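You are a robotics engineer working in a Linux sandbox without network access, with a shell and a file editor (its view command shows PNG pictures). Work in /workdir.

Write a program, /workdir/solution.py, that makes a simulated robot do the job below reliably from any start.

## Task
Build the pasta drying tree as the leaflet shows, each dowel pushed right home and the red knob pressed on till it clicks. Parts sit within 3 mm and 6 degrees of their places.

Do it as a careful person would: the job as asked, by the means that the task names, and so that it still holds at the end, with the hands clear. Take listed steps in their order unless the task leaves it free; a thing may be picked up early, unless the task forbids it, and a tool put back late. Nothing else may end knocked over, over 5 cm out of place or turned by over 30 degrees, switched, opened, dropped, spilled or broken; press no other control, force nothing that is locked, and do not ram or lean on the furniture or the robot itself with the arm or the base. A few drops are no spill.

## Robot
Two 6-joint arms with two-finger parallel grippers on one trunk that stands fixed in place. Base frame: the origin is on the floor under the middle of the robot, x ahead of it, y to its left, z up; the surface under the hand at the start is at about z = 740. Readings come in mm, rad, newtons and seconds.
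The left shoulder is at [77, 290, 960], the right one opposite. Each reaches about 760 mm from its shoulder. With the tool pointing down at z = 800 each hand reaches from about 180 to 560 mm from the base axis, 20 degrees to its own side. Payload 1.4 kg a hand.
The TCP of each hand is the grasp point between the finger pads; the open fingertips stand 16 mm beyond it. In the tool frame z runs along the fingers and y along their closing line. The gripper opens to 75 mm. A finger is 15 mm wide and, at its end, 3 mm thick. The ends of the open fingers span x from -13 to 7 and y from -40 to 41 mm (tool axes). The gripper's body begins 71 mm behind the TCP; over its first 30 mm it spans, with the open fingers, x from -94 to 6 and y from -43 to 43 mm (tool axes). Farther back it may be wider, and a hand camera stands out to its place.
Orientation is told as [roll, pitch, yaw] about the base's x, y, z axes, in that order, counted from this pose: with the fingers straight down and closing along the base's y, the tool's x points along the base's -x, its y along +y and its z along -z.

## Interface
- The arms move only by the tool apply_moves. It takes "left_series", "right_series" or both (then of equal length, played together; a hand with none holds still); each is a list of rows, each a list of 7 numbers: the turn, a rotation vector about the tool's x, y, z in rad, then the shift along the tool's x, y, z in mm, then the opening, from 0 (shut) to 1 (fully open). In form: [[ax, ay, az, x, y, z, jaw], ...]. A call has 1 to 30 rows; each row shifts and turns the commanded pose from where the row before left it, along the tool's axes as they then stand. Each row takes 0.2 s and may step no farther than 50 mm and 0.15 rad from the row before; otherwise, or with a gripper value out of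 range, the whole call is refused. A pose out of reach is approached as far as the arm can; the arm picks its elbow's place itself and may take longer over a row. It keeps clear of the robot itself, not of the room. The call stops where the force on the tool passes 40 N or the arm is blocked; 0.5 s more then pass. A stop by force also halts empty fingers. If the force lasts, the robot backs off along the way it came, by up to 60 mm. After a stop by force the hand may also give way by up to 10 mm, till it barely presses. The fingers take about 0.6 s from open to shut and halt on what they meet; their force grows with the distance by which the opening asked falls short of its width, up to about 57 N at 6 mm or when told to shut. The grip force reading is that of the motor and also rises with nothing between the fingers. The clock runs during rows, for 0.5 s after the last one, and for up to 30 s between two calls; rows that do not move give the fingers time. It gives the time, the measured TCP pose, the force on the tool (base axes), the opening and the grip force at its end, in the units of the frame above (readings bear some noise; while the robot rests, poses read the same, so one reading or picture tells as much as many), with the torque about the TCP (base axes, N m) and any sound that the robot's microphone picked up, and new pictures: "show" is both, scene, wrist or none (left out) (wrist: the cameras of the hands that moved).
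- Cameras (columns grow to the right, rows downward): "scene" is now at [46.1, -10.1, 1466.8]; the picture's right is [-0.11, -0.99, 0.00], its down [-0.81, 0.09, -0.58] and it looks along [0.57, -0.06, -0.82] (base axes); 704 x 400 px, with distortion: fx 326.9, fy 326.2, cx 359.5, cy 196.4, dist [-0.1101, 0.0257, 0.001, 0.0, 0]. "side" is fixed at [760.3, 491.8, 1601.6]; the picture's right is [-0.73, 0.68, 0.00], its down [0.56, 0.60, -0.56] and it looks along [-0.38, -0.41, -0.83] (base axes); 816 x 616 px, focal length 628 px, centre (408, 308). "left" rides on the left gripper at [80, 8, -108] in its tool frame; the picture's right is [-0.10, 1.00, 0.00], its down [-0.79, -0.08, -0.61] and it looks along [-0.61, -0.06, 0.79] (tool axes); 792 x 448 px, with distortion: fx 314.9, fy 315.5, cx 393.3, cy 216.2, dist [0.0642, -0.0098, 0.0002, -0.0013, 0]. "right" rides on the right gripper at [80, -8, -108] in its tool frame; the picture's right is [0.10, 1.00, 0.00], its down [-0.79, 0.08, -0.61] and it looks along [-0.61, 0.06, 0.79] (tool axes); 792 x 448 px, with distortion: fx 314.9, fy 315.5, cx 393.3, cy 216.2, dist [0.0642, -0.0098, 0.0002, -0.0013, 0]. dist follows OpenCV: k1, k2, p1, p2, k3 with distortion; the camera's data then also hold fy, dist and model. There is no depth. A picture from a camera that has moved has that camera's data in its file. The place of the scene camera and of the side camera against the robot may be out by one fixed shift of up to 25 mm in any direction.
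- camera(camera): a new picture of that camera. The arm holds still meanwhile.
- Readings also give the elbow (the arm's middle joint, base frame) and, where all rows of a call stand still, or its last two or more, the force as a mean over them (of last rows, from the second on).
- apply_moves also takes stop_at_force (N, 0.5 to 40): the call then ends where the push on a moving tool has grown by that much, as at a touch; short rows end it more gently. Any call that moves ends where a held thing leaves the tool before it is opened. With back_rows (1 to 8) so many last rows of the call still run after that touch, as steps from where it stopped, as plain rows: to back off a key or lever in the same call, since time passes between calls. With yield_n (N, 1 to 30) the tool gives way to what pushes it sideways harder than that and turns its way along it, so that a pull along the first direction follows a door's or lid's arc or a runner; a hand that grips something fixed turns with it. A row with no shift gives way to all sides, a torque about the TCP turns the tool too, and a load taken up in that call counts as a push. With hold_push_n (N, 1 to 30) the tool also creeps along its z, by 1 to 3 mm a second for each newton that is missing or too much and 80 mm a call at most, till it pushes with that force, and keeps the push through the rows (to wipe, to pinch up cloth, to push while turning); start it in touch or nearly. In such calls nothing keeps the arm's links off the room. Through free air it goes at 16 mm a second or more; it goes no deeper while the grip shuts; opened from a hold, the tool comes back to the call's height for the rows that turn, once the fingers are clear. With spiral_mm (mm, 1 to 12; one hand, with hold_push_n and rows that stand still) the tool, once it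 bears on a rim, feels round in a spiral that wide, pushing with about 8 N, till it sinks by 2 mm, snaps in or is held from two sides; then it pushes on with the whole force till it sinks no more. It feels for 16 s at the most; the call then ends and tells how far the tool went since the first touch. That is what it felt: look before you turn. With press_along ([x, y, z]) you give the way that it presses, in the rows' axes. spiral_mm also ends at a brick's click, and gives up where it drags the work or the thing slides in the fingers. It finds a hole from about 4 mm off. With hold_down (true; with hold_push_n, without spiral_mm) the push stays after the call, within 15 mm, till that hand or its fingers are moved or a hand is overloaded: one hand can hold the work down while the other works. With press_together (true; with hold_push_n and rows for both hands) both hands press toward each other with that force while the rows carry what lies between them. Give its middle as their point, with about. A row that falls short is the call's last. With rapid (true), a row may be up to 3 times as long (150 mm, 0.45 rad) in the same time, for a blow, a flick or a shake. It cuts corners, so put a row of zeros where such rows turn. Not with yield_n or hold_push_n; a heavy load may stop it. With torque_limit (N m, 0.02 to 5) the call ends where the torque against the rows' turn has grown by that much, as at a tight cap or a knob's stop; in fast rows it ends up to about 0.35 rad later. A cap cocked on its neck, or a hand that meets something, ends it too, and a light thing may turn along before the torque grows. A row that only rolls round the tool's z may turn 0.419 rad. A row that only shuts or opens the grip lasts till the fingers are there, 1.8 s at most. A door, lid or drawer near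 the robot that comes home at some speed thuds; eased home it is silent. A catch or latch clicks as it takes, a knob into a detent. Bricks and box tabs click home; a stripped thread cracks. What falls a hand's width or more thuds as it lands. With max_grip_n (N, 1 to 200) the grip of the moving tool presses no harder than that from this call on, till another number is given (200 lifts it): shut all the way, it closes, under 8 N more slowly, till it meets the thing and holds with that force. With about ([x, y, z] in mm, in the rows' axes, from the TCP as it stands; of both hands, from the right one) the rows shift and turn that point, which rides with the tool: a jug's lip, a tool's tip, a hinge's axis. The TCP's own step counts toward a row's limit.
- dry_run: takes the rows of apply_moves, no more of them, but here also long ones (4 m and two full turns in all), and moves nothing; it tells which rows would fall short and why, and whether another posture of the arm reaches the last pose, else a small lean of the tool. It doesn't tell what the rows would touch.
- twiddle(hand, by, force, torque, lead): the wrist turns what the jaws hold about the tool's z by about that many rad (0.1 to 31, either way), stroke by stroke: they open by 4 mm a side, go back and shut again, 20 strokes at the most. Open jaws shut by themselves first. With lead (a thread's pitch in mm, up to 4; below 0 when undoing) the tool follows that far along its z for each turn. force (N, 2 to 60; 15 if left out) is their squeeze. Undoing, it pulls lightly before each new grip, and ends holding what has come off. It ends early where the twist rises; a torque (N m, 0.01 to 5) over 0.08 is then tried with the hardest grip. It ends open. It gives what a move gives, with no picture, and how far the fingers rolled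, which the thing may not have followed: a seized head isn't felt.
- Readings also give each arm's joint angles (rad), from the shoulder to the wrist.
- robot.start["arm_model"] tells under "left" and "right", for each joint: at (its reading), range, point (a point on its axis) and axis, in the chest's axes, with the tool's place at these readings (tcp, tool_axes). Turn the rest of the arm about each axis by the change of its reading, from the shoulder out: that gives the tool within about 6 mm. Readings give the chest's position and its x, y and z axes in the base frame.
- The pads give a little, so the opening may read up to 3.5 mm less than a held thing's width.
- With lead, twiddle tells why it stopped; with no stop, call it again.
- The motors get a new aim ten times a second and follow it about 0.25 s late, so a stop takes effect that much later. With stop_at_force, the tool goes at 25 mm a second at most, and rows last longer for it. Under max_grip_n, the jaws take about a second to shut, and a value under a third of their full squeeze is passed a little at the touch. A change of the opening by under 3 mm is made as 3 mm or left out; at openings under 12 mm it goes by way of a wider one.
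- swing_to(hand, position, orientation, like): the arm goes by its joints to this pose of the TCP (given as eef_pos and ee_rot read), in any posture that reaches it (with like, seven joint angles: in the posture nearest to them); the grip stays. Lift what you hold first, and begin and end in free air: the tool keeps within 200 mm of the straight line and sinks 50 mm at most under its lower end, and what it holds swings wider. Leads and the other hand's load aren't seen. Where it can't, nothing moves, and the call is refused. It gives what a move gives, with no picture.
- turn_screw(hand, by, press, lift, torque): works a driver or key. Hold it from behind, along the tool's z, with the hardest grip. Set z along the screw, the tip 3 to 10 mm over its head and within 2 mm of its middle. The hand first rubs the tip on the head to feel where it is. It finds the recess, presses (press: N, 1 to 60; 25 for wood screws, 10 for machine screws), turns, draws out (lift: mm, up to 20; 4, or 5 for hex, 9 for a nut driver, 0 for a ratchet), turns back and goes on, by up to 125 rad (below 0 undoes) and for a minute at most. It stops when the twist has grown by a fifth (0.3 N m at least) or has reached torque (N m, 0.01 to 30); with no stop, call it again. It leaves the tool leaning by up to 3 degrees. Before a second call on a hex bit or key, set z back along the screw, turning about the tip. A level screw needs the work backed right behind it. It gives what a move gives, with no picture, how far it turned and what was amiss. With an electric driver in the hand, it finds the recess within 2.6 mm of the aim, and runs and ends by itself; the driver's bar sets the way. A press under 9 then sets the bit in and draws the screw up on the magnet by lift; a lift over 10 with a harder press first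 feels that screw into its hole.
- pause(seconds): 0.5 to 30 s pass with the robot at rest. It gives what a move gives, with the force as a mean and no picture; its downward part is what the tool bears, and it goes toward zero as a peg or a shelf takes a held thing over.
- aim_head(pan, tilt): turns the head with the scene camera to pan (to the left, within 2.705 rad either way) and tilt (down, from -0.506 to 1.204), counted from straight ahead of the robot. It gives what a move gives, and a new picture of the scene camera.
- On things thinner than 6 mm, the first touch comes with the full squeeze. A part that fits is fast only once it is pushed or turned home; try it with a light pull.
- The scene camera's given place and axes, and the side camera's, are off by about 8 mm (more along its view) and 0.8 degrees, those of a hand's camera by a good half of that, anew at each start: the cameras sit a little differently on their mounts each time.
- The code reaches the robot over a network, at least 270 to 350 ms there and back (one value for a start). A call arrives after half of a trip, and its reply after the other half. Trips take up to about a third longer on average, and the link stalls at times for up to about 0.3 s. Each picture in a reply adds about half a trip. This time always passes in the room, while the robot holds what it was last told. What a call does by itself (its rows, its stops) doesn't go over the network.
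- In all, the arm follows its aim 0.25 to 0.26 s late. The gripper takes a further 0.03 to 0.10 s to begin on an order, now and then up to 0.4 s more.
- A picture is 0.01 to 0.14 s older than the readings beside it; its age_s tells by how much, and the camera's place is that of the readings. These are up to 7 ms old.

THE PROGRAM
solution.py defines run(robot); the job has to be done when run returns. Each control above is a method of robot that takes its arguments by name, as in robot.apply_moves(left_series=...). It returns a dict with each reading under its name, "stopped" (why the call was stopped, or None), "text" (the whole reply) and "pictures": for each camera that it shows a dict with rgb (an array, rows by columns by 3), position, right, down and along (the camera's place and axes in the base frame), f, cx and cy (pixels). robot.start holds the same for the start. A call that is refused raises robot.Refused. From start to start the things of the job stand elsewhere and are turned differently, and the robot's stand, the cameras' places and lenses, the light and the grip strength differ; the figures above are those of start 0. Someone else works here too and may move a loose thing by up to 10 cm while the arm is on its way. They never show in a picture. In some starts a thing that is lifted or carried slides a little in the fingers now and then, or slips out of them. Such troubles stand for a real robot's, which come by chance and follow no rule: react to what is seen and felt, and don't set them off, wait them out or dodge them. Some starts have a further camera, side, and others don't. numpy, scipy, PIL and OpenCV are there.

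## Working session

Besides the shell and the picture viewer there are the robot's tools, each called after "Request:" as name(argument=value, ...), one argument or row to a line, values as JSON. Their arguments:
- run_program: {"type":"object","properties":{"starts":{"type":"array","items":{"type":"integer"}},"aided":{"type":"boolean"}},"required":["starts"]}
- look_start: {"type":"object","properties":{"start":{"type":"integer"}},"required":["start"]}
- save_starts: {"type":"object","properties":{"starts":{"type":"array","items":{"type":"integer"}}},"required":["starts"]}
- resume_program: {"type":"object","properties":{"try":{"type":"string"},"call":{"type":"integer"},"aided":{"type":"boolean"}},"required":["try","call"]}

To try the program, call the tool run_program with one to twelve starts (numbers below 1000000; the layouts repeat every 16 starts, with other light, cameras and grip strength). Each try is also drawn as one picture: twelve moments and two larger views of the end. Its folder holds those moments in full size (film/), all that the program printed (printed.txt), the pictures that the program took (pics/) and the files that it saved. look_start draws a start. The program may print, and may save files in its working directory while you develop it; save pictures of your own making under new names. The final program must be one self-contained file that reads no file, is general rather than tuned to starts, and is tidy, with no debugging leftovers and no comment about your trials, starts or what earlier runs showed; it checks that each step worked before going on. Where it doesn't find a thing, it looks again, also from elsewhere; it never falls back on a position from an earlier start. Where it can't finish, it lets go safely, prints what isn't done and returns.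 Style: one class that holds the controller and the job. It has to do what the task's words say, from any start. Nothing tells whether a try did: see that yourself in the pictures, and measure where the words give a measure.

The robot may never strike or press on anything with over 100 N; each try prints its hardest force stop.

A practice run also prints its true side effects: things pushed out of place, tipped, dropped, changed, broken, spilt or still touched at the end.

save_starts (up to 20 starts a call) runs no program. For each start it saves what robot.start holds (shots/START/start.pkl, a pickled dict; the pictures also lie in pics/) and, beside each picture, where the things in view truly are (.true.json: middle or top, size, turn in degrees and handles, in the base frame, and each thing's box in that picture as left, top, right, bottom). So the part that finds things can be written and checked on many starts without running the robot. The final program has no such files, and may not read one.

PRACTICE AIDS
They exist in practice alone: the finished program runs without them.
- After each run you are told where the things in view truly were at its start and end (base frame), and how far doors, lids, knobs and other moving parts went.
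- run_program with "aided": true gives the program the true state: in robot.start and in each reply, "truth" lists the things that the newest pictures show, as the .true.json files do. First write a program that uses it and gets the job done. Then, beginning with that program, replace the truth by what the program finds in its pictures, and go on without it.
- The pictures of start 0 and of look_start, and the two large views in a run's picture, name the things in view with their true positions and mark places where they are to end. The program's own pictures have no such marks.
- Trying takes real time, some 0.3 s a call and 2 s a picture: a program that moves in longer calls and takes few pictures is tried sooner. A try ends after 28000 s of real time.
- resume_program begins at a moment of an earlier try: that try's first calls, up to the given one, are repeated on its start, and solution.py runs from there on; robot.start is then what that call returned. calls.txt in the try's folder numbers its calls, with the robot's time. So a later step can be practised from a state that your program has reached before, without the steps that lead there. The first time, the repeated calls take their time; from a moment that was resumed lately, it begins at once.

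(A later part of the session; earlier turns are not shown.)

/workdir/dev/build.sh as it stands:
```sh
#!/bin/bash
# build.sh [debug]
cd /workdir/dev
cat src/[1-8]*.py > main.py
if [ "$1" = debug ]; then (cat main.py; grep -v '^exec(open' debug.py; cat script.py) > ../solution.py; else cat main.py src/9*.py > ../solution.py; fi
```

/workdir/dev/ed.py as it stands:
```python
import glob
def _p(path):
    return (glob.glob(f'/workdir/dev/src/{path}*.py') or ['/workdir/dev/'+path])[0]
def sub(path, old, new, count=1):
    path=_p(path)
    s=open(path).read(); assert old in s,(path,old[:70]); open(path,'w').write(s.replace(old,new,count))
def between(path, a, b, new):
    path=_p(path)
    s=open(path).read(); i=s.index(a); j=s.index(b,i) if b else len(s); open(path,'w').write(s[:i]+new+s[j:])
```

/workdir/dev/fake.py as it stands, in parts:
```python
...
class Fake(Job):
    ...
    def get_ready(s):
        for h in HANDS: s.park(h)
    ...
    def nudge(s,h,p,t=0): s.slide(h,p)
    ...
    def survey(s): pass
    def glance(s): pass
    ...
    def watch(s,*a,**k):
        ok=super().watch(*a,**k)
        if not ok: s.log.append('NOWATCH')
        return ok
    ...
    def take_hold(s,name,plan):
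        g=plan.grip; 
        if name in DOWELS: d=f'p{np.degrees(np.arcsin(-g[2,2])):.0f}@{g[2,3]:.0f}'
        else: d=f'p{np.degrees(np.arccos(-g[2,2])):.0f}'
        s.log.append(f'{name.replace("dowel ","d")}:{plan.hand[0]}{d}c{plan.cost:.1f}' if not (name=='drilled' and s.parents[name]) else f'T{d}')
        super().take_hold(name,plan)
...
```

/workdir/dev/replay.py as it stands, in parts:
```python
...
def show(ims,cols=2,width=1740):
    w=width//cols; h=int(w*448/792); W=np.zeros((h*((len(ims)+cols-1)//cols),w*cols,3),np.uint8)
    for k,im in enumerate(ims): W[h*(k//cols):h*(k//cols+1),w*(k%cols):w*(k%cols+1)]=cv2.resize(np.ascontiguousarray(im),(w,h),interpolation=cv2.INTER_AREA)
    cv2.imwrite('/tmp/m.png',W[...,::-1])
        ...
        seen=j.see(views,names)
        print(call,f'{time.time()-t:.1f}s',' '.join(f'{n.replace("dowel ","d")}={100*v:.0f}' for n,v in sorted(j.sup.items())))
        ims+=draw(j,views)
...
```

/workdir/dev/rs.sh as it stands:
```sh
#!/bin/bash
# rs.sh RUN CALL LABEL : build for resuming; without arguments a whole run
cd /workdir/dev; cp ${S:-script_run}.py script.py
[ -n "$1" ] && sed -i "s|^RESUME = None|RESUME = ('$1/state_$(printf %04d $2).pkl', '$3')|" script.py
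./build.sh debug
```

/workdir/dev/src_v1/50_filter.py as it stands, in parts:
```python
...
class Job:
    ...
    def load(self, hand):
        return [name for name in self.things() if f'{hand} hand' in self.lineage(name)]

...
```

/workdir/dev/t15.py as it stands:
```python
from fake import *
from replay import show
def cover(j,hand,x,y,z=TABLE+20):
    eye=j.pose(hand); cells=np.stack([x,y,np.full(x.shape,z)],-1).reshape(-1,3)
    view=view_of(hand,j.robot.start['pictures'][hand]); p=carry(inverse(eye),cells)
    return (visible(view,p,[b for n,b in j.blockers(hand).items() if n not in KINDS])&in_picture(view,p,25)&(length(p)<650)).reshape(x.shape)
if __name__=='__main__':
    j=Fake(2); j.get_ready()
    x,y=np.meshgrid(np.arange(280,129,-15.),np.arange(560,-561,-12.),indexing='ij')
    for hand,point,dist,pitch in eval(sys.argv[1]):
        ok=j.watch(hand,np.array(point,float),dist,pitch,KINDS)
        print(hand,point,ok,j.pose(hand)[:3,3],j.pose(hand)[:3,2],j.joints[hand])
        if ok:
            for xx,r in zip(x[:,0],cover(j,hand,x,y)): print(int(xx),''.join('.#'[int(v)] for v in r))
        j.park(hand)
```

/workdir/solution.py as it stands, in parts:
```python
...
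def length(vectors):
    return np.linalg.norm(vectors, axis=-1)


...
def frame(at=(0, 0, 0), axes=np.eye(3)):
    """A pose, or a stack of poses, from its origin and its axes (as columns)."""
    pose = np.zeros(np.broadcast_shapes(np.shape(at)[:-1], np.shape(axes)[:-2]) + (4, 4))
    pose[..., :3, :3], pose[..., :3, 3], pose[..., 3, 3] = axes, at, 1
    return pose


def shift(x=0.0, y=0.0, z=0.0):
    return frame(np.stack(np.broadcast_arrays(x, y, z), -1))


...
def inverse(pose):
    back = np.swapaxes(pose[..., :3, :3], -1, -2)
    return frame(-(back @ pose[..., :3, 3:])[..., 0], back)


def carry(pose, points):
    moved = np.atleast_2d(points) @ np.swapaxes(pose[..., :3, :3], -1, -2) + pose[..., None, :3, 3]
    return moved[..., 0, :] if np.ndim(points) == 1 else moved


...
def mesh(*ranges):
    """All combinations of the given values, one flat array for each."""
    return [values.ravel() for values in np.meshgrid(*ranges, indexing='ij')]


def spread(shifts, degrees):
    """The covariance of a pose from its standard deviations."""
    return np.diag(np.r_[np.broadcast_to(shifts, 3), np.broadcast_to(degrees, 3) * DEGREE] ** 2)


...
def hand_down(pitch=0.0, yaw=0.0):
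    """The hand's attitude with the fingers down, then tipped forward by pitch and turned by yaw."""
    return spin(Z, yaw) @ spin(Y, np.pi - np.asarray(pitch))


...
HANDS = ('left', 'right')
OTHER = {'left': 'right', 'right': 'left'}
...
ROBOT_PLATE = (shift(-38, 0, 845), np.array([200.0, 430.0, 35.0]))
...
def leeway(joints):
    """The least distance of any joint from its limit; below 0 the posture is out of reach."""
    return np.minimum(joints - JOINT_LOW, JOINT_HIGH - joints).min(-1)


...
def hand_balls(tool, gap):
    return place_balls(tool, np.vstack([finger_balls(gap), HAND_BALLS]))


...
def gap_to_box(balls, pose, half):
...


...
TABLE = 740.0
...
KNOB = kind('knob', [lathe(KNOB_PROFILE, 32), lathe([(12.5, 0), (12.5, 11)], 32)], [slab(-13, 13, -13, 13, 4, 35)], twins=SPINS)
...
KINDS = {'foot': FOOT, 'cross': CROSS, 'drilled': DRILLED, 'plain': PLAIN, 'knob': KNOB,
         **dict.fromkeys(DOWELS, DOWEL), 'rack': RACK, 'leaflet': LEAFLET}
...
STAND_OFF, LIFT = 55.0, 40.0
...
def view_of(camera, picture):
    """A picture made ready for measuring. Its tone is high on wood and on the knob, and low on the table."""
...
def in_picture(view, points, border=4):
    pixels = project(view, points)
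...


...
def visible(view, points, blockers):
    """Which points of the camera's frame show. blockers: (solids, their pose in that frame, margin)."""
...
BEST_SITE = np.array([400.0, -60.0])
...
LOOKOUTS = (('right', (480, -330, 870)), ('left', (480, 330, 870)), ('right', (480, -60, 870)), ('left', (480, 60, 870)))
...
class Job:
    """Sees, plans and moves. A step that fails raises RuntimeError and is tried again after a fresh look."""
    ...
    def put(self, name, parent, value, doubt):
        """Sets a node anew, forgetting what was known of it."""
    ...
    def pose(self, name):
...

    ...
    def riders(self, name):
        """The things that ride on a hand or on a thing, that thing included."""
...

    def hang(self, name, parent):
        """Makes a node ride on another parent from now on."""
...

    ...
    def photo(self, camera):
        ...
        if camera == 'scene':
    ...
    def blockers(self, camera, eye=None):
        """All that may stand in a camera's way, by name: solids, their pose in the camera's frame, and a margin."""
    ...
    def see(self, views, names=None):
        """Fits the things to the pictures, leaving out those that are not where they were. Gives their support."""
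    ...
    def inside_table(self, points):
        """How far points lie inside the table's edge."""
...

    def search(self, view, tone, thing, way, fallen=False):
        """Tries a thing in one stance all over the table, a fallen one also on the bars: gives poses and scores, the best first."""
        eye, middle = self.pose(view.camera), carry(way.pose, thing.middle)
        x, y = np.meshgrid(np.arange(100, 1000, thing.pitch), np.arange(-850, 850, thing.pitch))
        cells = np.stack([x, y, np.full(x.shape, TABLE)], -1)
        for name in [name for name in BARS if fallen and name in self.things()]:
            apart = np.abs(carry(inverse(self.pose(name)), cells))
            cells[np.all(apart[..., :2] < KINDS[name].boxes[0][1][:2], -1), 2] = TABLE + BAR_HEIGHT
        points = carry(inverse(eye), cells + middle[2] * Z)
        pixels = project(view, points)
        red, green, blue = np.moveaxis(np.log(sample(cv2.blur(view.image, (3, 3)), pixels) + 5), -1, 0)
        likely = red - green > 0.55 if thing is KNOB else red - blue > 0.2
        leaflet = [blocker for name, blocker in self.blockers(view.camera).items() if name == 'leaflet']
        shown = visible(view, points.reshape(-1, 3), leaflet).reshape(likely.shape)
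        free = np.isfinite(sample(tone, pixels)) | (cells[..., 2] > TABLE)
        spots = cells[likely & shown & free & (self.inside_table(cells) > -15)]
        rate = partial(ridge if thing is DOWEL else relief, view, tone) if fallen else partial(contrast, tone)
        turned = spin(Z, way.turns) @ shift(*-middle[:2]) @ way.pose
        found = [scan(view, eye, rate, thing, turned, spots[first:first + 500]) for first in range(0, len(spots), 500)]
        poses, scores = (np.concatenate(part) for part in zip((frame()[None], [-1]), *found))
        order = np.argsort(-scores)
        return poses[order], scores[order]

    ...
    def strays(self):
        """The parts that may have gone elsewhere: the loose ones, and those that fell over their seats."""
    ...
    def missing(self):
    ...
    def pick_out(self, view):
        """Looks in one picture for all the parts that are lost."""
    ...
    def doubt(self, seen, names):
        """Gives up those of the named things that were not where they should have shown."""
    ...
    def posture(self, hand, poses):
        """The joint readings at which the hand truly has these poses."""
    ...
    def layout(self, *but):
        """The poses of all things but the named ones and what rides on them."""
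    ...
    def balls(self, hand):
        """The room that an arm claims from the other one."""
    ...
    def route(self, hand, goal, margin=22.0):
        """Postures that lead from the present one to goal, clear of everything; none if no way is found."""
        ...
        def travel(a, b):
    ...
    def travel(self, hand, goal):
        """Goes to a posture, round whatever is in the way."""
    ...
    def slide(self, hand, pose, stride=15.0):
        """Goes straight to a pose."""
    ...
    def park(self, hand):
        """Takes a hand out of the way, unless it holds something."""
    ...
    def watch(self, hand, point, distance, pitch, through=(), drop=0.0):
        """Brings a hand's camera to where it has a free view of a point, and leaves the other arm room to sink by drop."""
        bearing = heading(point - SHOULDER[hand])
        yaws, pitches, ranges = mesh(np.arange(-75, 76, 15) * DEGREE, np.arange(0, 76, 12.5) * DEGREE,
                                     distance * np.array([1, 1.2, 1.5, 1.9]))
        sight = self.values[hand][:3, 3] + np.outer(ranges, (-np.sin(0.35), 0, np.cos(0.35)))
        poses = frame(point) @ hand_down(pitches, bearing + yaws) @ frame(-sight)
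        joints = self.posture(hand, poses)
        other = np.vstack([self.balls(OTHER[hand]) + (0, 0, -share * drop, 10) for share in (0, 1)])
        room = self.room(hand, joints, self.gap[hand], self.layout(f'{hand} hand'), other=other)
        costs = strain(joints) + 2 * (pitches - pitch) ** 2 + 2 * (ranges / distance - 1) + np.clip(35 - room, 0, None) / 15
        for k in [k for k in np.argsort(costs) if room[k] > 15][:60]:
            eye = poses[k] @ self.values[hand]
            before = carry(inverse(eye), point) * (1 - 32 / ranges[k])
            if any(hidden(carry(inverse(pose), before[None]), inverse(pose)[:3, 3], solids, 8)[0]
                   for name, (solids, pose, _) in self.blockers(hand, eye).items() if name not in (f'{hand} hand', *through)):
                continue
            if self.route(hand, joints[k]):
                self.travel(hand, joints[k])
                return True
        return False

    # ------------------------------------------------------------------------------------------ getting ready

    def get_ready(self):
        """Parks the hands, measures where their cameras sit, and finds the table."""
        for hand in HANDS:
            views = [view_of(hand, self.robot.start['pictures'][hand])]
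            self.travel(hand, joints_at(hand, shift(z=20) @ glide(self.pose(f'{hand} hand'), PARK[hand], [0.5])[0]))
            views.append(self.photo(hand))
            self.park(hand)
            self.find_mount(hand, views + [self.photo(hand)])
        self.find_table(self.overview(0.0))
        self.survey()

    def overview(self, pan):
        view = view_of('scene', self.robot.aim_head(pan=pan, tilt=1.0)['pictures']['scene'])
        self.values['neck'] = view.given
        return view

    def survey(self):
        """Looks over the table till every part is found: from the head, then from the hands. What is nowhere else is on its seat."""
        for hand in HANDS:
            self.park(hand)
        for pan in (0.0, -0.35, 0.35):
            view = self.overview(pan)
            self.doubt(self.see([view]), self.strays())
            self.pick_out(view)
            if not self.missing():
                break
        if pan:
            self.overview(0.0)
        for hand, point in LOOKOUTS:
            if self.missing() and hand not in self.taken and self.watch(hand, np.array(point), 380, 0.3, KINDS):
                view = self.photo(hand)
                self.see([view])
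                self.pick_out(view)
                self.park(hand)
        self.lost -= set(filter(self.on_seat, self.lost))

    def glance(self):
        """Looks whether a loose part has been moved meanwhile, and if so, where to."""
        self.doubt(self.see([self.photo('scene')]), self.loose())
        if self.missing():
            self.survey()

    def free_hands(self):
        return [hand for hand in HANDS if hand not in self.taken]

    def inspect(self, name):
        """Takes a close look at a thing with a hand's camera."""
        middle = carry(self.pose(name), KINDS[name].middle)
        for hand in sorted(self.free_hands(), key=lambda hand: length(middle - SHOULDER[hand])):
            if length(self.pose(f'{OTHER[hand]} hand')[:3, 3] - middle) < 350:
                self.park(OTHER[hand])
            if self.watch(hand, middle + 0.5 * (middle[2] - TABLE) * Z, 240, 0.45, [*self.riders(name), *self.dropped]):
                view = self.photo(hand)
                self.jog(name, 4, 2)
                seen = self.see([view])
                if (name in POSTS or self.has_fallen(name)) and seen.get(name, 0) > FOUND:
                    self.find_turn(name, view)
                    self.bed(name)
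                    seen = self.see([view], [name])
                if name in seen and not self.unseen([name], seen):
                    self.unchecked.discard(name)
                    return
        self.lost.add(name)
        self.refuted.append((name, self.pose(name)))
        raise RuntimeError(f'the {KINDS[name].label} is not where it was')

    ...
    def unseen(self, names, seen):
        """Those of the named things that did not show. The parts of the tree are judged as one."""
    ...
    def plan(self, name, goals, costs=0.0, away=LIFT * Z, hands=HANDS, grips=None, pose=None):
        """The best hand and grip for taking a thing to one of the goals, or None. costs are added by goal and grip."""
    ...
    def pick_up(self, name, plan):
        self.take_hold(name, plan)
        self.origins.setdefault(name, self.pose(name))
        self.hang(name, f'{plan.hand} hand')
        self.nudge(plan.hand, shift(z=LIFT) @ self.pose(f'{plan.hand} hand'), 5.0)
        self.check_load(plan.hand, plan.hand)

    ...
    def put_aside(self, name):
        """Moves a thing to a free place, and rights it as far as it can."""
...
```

```bash
cd /workdir/dev; cat > /tmp/e.py <<'E'
import sys; sys.path.insert(0,'/workdir/dev')
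from ed import *
sub('55','''        spots = cells[likely & shown & free & (self.inside_table(cells) > -15)]
''','''        spots = cells[likely & shown & free & self.on_table(cells)]
''')
sub('55','''    def search(self, view''','''    def on_table(self, points):
        """Whether points may lie on the table, whose near edge the robot's plate hides from the head."""
        return np.maximum(self.inside_table(points), self.inside_table(points + 50 * X)) > -15

    def search(self, view''')
sub('60','''                self.travel(hand, joints[k])
                return True
        return False
''','''                self.travel(hand, joints[k])
                return True
        return False

    def scout(self, hands, spots, weights, through=()):
        """Brings the camera of one of the hands to where it sees these spots best. Gives that hand, or None."""
        lowest, highest = (220, -520, 940, -0.4, -np.pi), (480, 520, 1060, 0.6, np.pi)
        x, y, z, pitches, yaws = np.random.default_rng(0).uniform(lowest, highest, (5000, 5)).T
        poses, choices = shift(x, y, z) @ hand_down(pitches, yaws), []
        for hand in hands:
            joints, view = self.posture(hand, poses), view_of(hand, self.robot.start['pictures'][hand])
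            room = self.room(hand, joints, self.gap[hand], self.layout(), other=self.balls(OTHER[hand]))
            around = {name: blocker for name, blocker in self.blockers(hand, frame()).items() if name not in through}
            own = around.pop(f'{hand} hand')
            for k in np.flatnonzero((room > 35) & (leeway(joints) > 0.08)):
                back = inverse(poses[k] @ self.values[hand])
                points = carry(back, spots)
                shown = visible(view, points, [own] + [(solids, back @ pose, 5.0) for solids, pose, _ in around.values()])
                choices.append((np.sum(weights * shown * in_picture(view, points, 40) / length(points)), hand, joints[k]))
        for gain, hand, joints in sorted(choices, key=lambda choice: -choice[0])[:10]:
            if gain > 0 and self.route(hand, joints):
                self.travel(hand, joints)
                return hand
        return None
''')
between('70','    def survey(self):','    def glance(self):','''    def survey(self):
        """Looks over the table till every part is found: from the head, then from the hands. What is nowhere else is on its seat."""
        for hand in HANDS:
            self.park(hand)
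        spots = np.column_stack(mesh(np.arange(140, 700, 20), np.arange(-600, 601, 20), [TABLE + 10]))
        spots = spots[self.on_table(spots)]
        for pan in (0.0, -0.35, 0.35):
            view = self.overview(pan)
            self.doubt(self.see([view]), self.strays())
            self.pick_out(view)
            spots = self.blind_spots(view, spots)
            if not self.missing():
                break
        if pan:
            self.overview(0.0)
        for _ in range(3):
            hand = self.missing() and self.scout(self.free_hands(), spots, self.chances(spots))
            if hand:
                spots = self.look_out(hand, spots)
        for hand, point in LOOKOUTS:
            if self.missing() and hand not in self.taken and self.watch(hand, np.array(point), 380, 0.3, KINDS):
                spots = self.look_out(hand, spots)
        self.lost -= set(filter(self.on_seat, self.lost))

    def blind_spots(self, view, spots):
        """Those of the spots that a picture does not show."""
        return spots[~visible(view, carry(inverse(self.pose(view.camera)), spots), self.blockers(view.camera).values())]

    def chances(self, spots):
        """How likely each spot is to hide a missing part: the more so, the nearer it is to where that was last."""
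        ways = [length((spots - self.pose(name)[:3, 3])[:, :2]) for name in self.missing() if name in self.values]
        return 0.01 + sum(np.exp(-(way / 130) ** 2) for way in ways)

    def look_out(self, hand, spots):
        """Looks for the missing parts with a hand's camera, and parks the hand. Gives the spots that stay unseen."""
        view = self.photo(hand)
        self.see([view])
        self.pick_out(view)
        spots = self.blind_spots(view, spots)
        self.park(hand)
        return spots

''')
sub('70','''        middle = carry(self.pose(name), KINDS[name].middle)
        for hand in sorted''','''        middle, through = carry(self.pose(name), KINDS[name].middle), [*self.riders(name), *self.dropped]
        nearby = middle + np.column_stack(mesh((-20, 0, 20), (-20, 0, 20), [0]))
        for hand in sorted''')
sub('70','''            if self.watch(hand, middle + 0.5 * (middle[2] - TABLE) * Z, 240, 0.45, [*self.riders(name), *self.dropped]):''',
'''            if self.watch(hand, middle + 0.5 * (middle[2] - TABLE) * Z, 240, 0.45, through) or self.scout([hand], nearby, 1, through):''')
sub('75','''        self.take_hold(name, plan)
        self.origins.setdefault(name, self.pose(name))
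        self.hang(name, f'{plan.hand} hand')
        self.nudge(plan.hand, shift(z=LIFT) @ self.pose(f'{plan.hand} hand'), 5.0)
''','''        """Takes a thing and lifts it; from under the edge of the robot's plate it is drawn out first."""
        self.take_hold(name, plan)
        self.origins.setdefault(name, self.pose(name))
        self.hang(name, f'{plan.hand} hand')
        tool = self.pose(f'{plan.hand} hand')
        lifted = hand_balls(shift(x=np.arange(0, 61, 10), z=LIFT) @ tool, self.gap[plan.hand])
        out = 10.0 * np.sum(gap_to_box(lifted, *ROBOT_PLATE) < 5)
        if out:
            self.slide(plan.hand, shift(x=out, z=8) @ tool)
        self.nudge(plan.hand, shift(x=out, z=LIFT) @ tool, 5.0)
''')
E
python3 /tmp/e.py; ./build.sh; cp solution_v8.py ../solution.py; cat > t17.py <<'E'
from fake import *
from t15 import cover
class F(Fake): pass
for old,new in (((213,-96),(166,-166)),((230,-380),(150,-400)),((230,50),(155,20)),((230,250),(160,280))):
    j=F(2); j.get_ready(); j.put('knob',None,shift(*old,TABLE),spread(1,1)); j.lost.add('knob')
    j.table=ConvexHull([(185,-600),(185,600),(800,600),(800,-600)]).equations
    spots = np.column_stack(mesh(np.arange(140, 700, 20), np.arange(-600, 601, 20), [TABLE + 10])); spots=spots[j.on_table(spots)]
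    import json; from PIL import Image
    p='/workdir/runs/046_start114/pics/012_scene.png'; pic=json.load(open(p[:-3]+'json')); pic['rgb']=np.array(Image.open(p).convert('RGB'))
    view=view_of('scene',pic); j.values['neck']=view.given
    spots=j.blind_spots(view,spots); print(old,new,len(spots))
    for k in range(3):
        t=time.time(); h=j.scout(HANDS,spots,j.chances(spots))
        spots=j.blind_spots(view_of(h,j.robot.start['pictures'][h]),spots)
        print('  ',h,j.pose(h+' hand')[:3,3],j.joints[h],len(spots),cover(j,h,np.array([new[0]]),np.array([new[1]])),f'{time.time()-t:.1f}s'); j.park(h)
    j.put('knob',None,shift(*new,TABLE),spread(1,1)); j.lost.discard('knob'); j.site=BEST_SITE
    middle=carry(j.pose('knob'),KNOB.middle); nearby = middle + np.column_stack(mesh((-20, 0, 20), (-20, 0, 20), [0]))
    for h in HANDS:
        a=Job.watch(j,h,middle+10*Z,240,0.45,['knob']); j.park(h); b=j.scout([h],nearby,1,['knob']); print('  inspect',h,a,b,length(j.pose(h)[:3,3]-middle),cover(j,h,np.array([new[0]]),np.array([new[1]]))); j.park(h)
    j.put_aside('knob'); print('  ',j.log,j.pose('knob')[:3,3])
E
python3 t17.py
```

```text
(213, -96) (166, -166) 484
   right [225.21 -69.   962.71] [ 1.08  0.01  1.88  1.26 -0.04 -1.82] 354 [ True] 3.6s
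   right [ 445.12 -233.84  967.06] [ 0.3   0.42  1.38  1.34  0.05 -1.73] 317 [ True] 3.3s
   left [353.98 484.6  946.01] [ 0.31  0.14  1.89  1.02 -0.28  1.88] 260 [False] 3.1s
  inspect left True left 347.739653207317 [ True]
  inspect right True right 335.8244121746913 [ True]
   ['knob:rp30c2.8'] [ 410. -410.  740.]
(230, -380) (150, -400) 484
   right [ 291.17 -415.25  939.67] [-0.68 -0.13  2.12  1.12 -0.09  1.87] 415 [False] 3.7s
   right [ 348.42 -374.76  953.11] [ 0.04  0.02  1.99  1.1   0.28 -1.71] 380 [ True] 3.5s
   right [260.42 -17.92 973.57] [ 1.03  0.28  1.52  1.36 -0.11 -1.64] 244 [False] 3.2s
  inspect left True left 532.045573112208 [ True]
  inspect right False right 338.095152141783 [ True]
   ['knob:rp30c4.9'] [ 410. -410.  740.]
(230, 50) (155, 20) 484
   left [265.9  137.16 947.26] [-0.77 -0.01  1.95  1.18  0.09  1.29] 392 [ True] 3.7s
   left [306.06 440.69 939.06] [ 0.79 -0.02  2.06  1.08  0.21 -1.72] 330 [False] 3.3s
   right [ 348.42 -374.76  953.11] [ 0.04  0.02  1.99  1.1   0.28 -1.71] 265 [False] 3.2s
  inspect left True left 363.3199414362797 [ True]
  inspect right True right 341.4126387909456 [ True]
   ['knob:rp45c4.8'] [ 410. -410.  740.]
(230, 250) (160, 280) 484
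   left [270.48 266.5  955.28] [-0.5  -0.37  2.27  1.19 -0.18  1.85] 376 [ True] 3.6s
   left [419.44 453.14 949.34] [0.38 0.47 1.34 1.35 0.21 1.64] 328 [ True] 3.2s
   right [ 291.17 -415.25  939.67] [-0.68 -0.13  2.12  1.12 -0.09  1.87] 260 [False] 3.0s
  inspect left False left 361.58974853040297 [ True]
  inspect right True right 370.0397834009539 [ True]Traceback (most recent call last):
  File "/workdir/dev/t17.py", line 20, in <module>
    j.put_aside('knob'); print('  ',j.log,j.pose('knob')[:3,3])
    ~~~~~~~~~~~^^^^^^^^
  File "/workdir/dev/main.py", line 1758, in put_aside
    self.tow(name)
    ~~~~~~~~^^^^^^
  File "/workdir/dev/fake.py", line 53, in tow
    P=s.pose(name); s.log.append('TOW '+name); super().tow(name); s.lost.discard(name)
                                               ~~~~~~~~~~~^^^^^^
  File "/workdir/dev/main.py", line 1785, in tow
    raise RuntimeError(f'no hand reaches the {KINDS[name].label}')
RuntimeError: no hand reaches the knob
```

```bash
cd /workdir/dev; cat > /tmp/e.py <<'E'
import sys; sys.path.insert(0,'/workdir/dev')
from ed import *
sub('60','(220, -520, 940, -0.4, -np.pi), (480, 520, 1060, 0.6, np.pi)','(220, -520, 965, -0.4, -np.pi), (480, 520, 1060, 0.6, np.pi)')
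sub('75','''; from under the edge of the robot's plate it is drawn out first."""''','''. A knob under the edge of the robot's plate is drawn out first."""''')
sub('75','''        if out:
            self.slide(plan.hand, shift(x=out, z=8) @ tool)
        self.nudge(plan.hand, shift(x=out, z=LIFT) @ tool, 5.0)
''','''        if out and name == 'knob':
            tool = shift(x=out) @ tool
            self.slide(plan.hand, shift(z=8) @ tool)
        self.nudge(plan.hand, shift(z=LIFT) @ tool, 5.0)
''')
E
python3 /tmp/e.py; sed -i 's/,((230,250),(160,280))//' t17.py; ./rs.sh; python3 t17.py; df -h /workdir | tail -1
```

```text
(213, -96) (166, -166) 484
   right [225.21 -69.   982.95] [ 1.08  0.01  1.8   1.34 -0.04 -1.82] 346 [ True] 3.0s
   right [ 445.11 -233.85  986.37] [ 0.3   0.42  1.29  1.42  0.05 -1.73] 309 [ True] 2.8s
   left [353.98 484.6  969.82] [ 0.31  0.12  1.81  1.11 -0.28  1.88] 254 [False] 2.6s
  inspect left True left 380.26516758247476 [ True]
  inspect right True right 357.7213716180106 [ True]
   ['knob:rp30c2.8'] [ 410. -410.  740.]
(230, -380) (150, -400) 484
   right [ 290.21 -414.47  964.31] [-0.68 -0.14  2.04  1.23 -0.09  1.87] 413 [False] 3.1s
   right [ 321.35 -257.13  996.2 ] [ 0.52 -0.    1.85  1.36  0.31 -1.37] 371 [ True] 2.9s
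   right [293.68 -16.28 976.13] [ 0.86  0.33  1.44  1.26 -0.29 -1.18] 252 [False] 2.7s
  inspect left True left 542.903514396167 [ True]
  inspect right False right 401.5456107699701 [ True]
   ['knob:rp30c4.9'] [ 410. -410.  740.]
(230, 50) (155, 20) 484
   left [266.24 136.84 972.12] [-0.77 -0.01  1.86  1.28  0.09  1.29] 386 [ True] 3.0s
   left [306.18 440.82 963.92] [ 0.79 -0.04  1.98  1.18  0.21 -1.72] 323 [False] 2.9s
   right [ 348.57 -374.76  975.04] [ 0.04  0.    1.92  1.19  0.28 -1.71] 265 [False] 2.7s
  inspect left True left 383.4318961305156 [ True]
  inspect right True right 373.377298808014 [ True]
   ['knob:rp45c4.8'] [ 410. -410.  740.]
/dev/vda        252G   18G   64G  22% /
```

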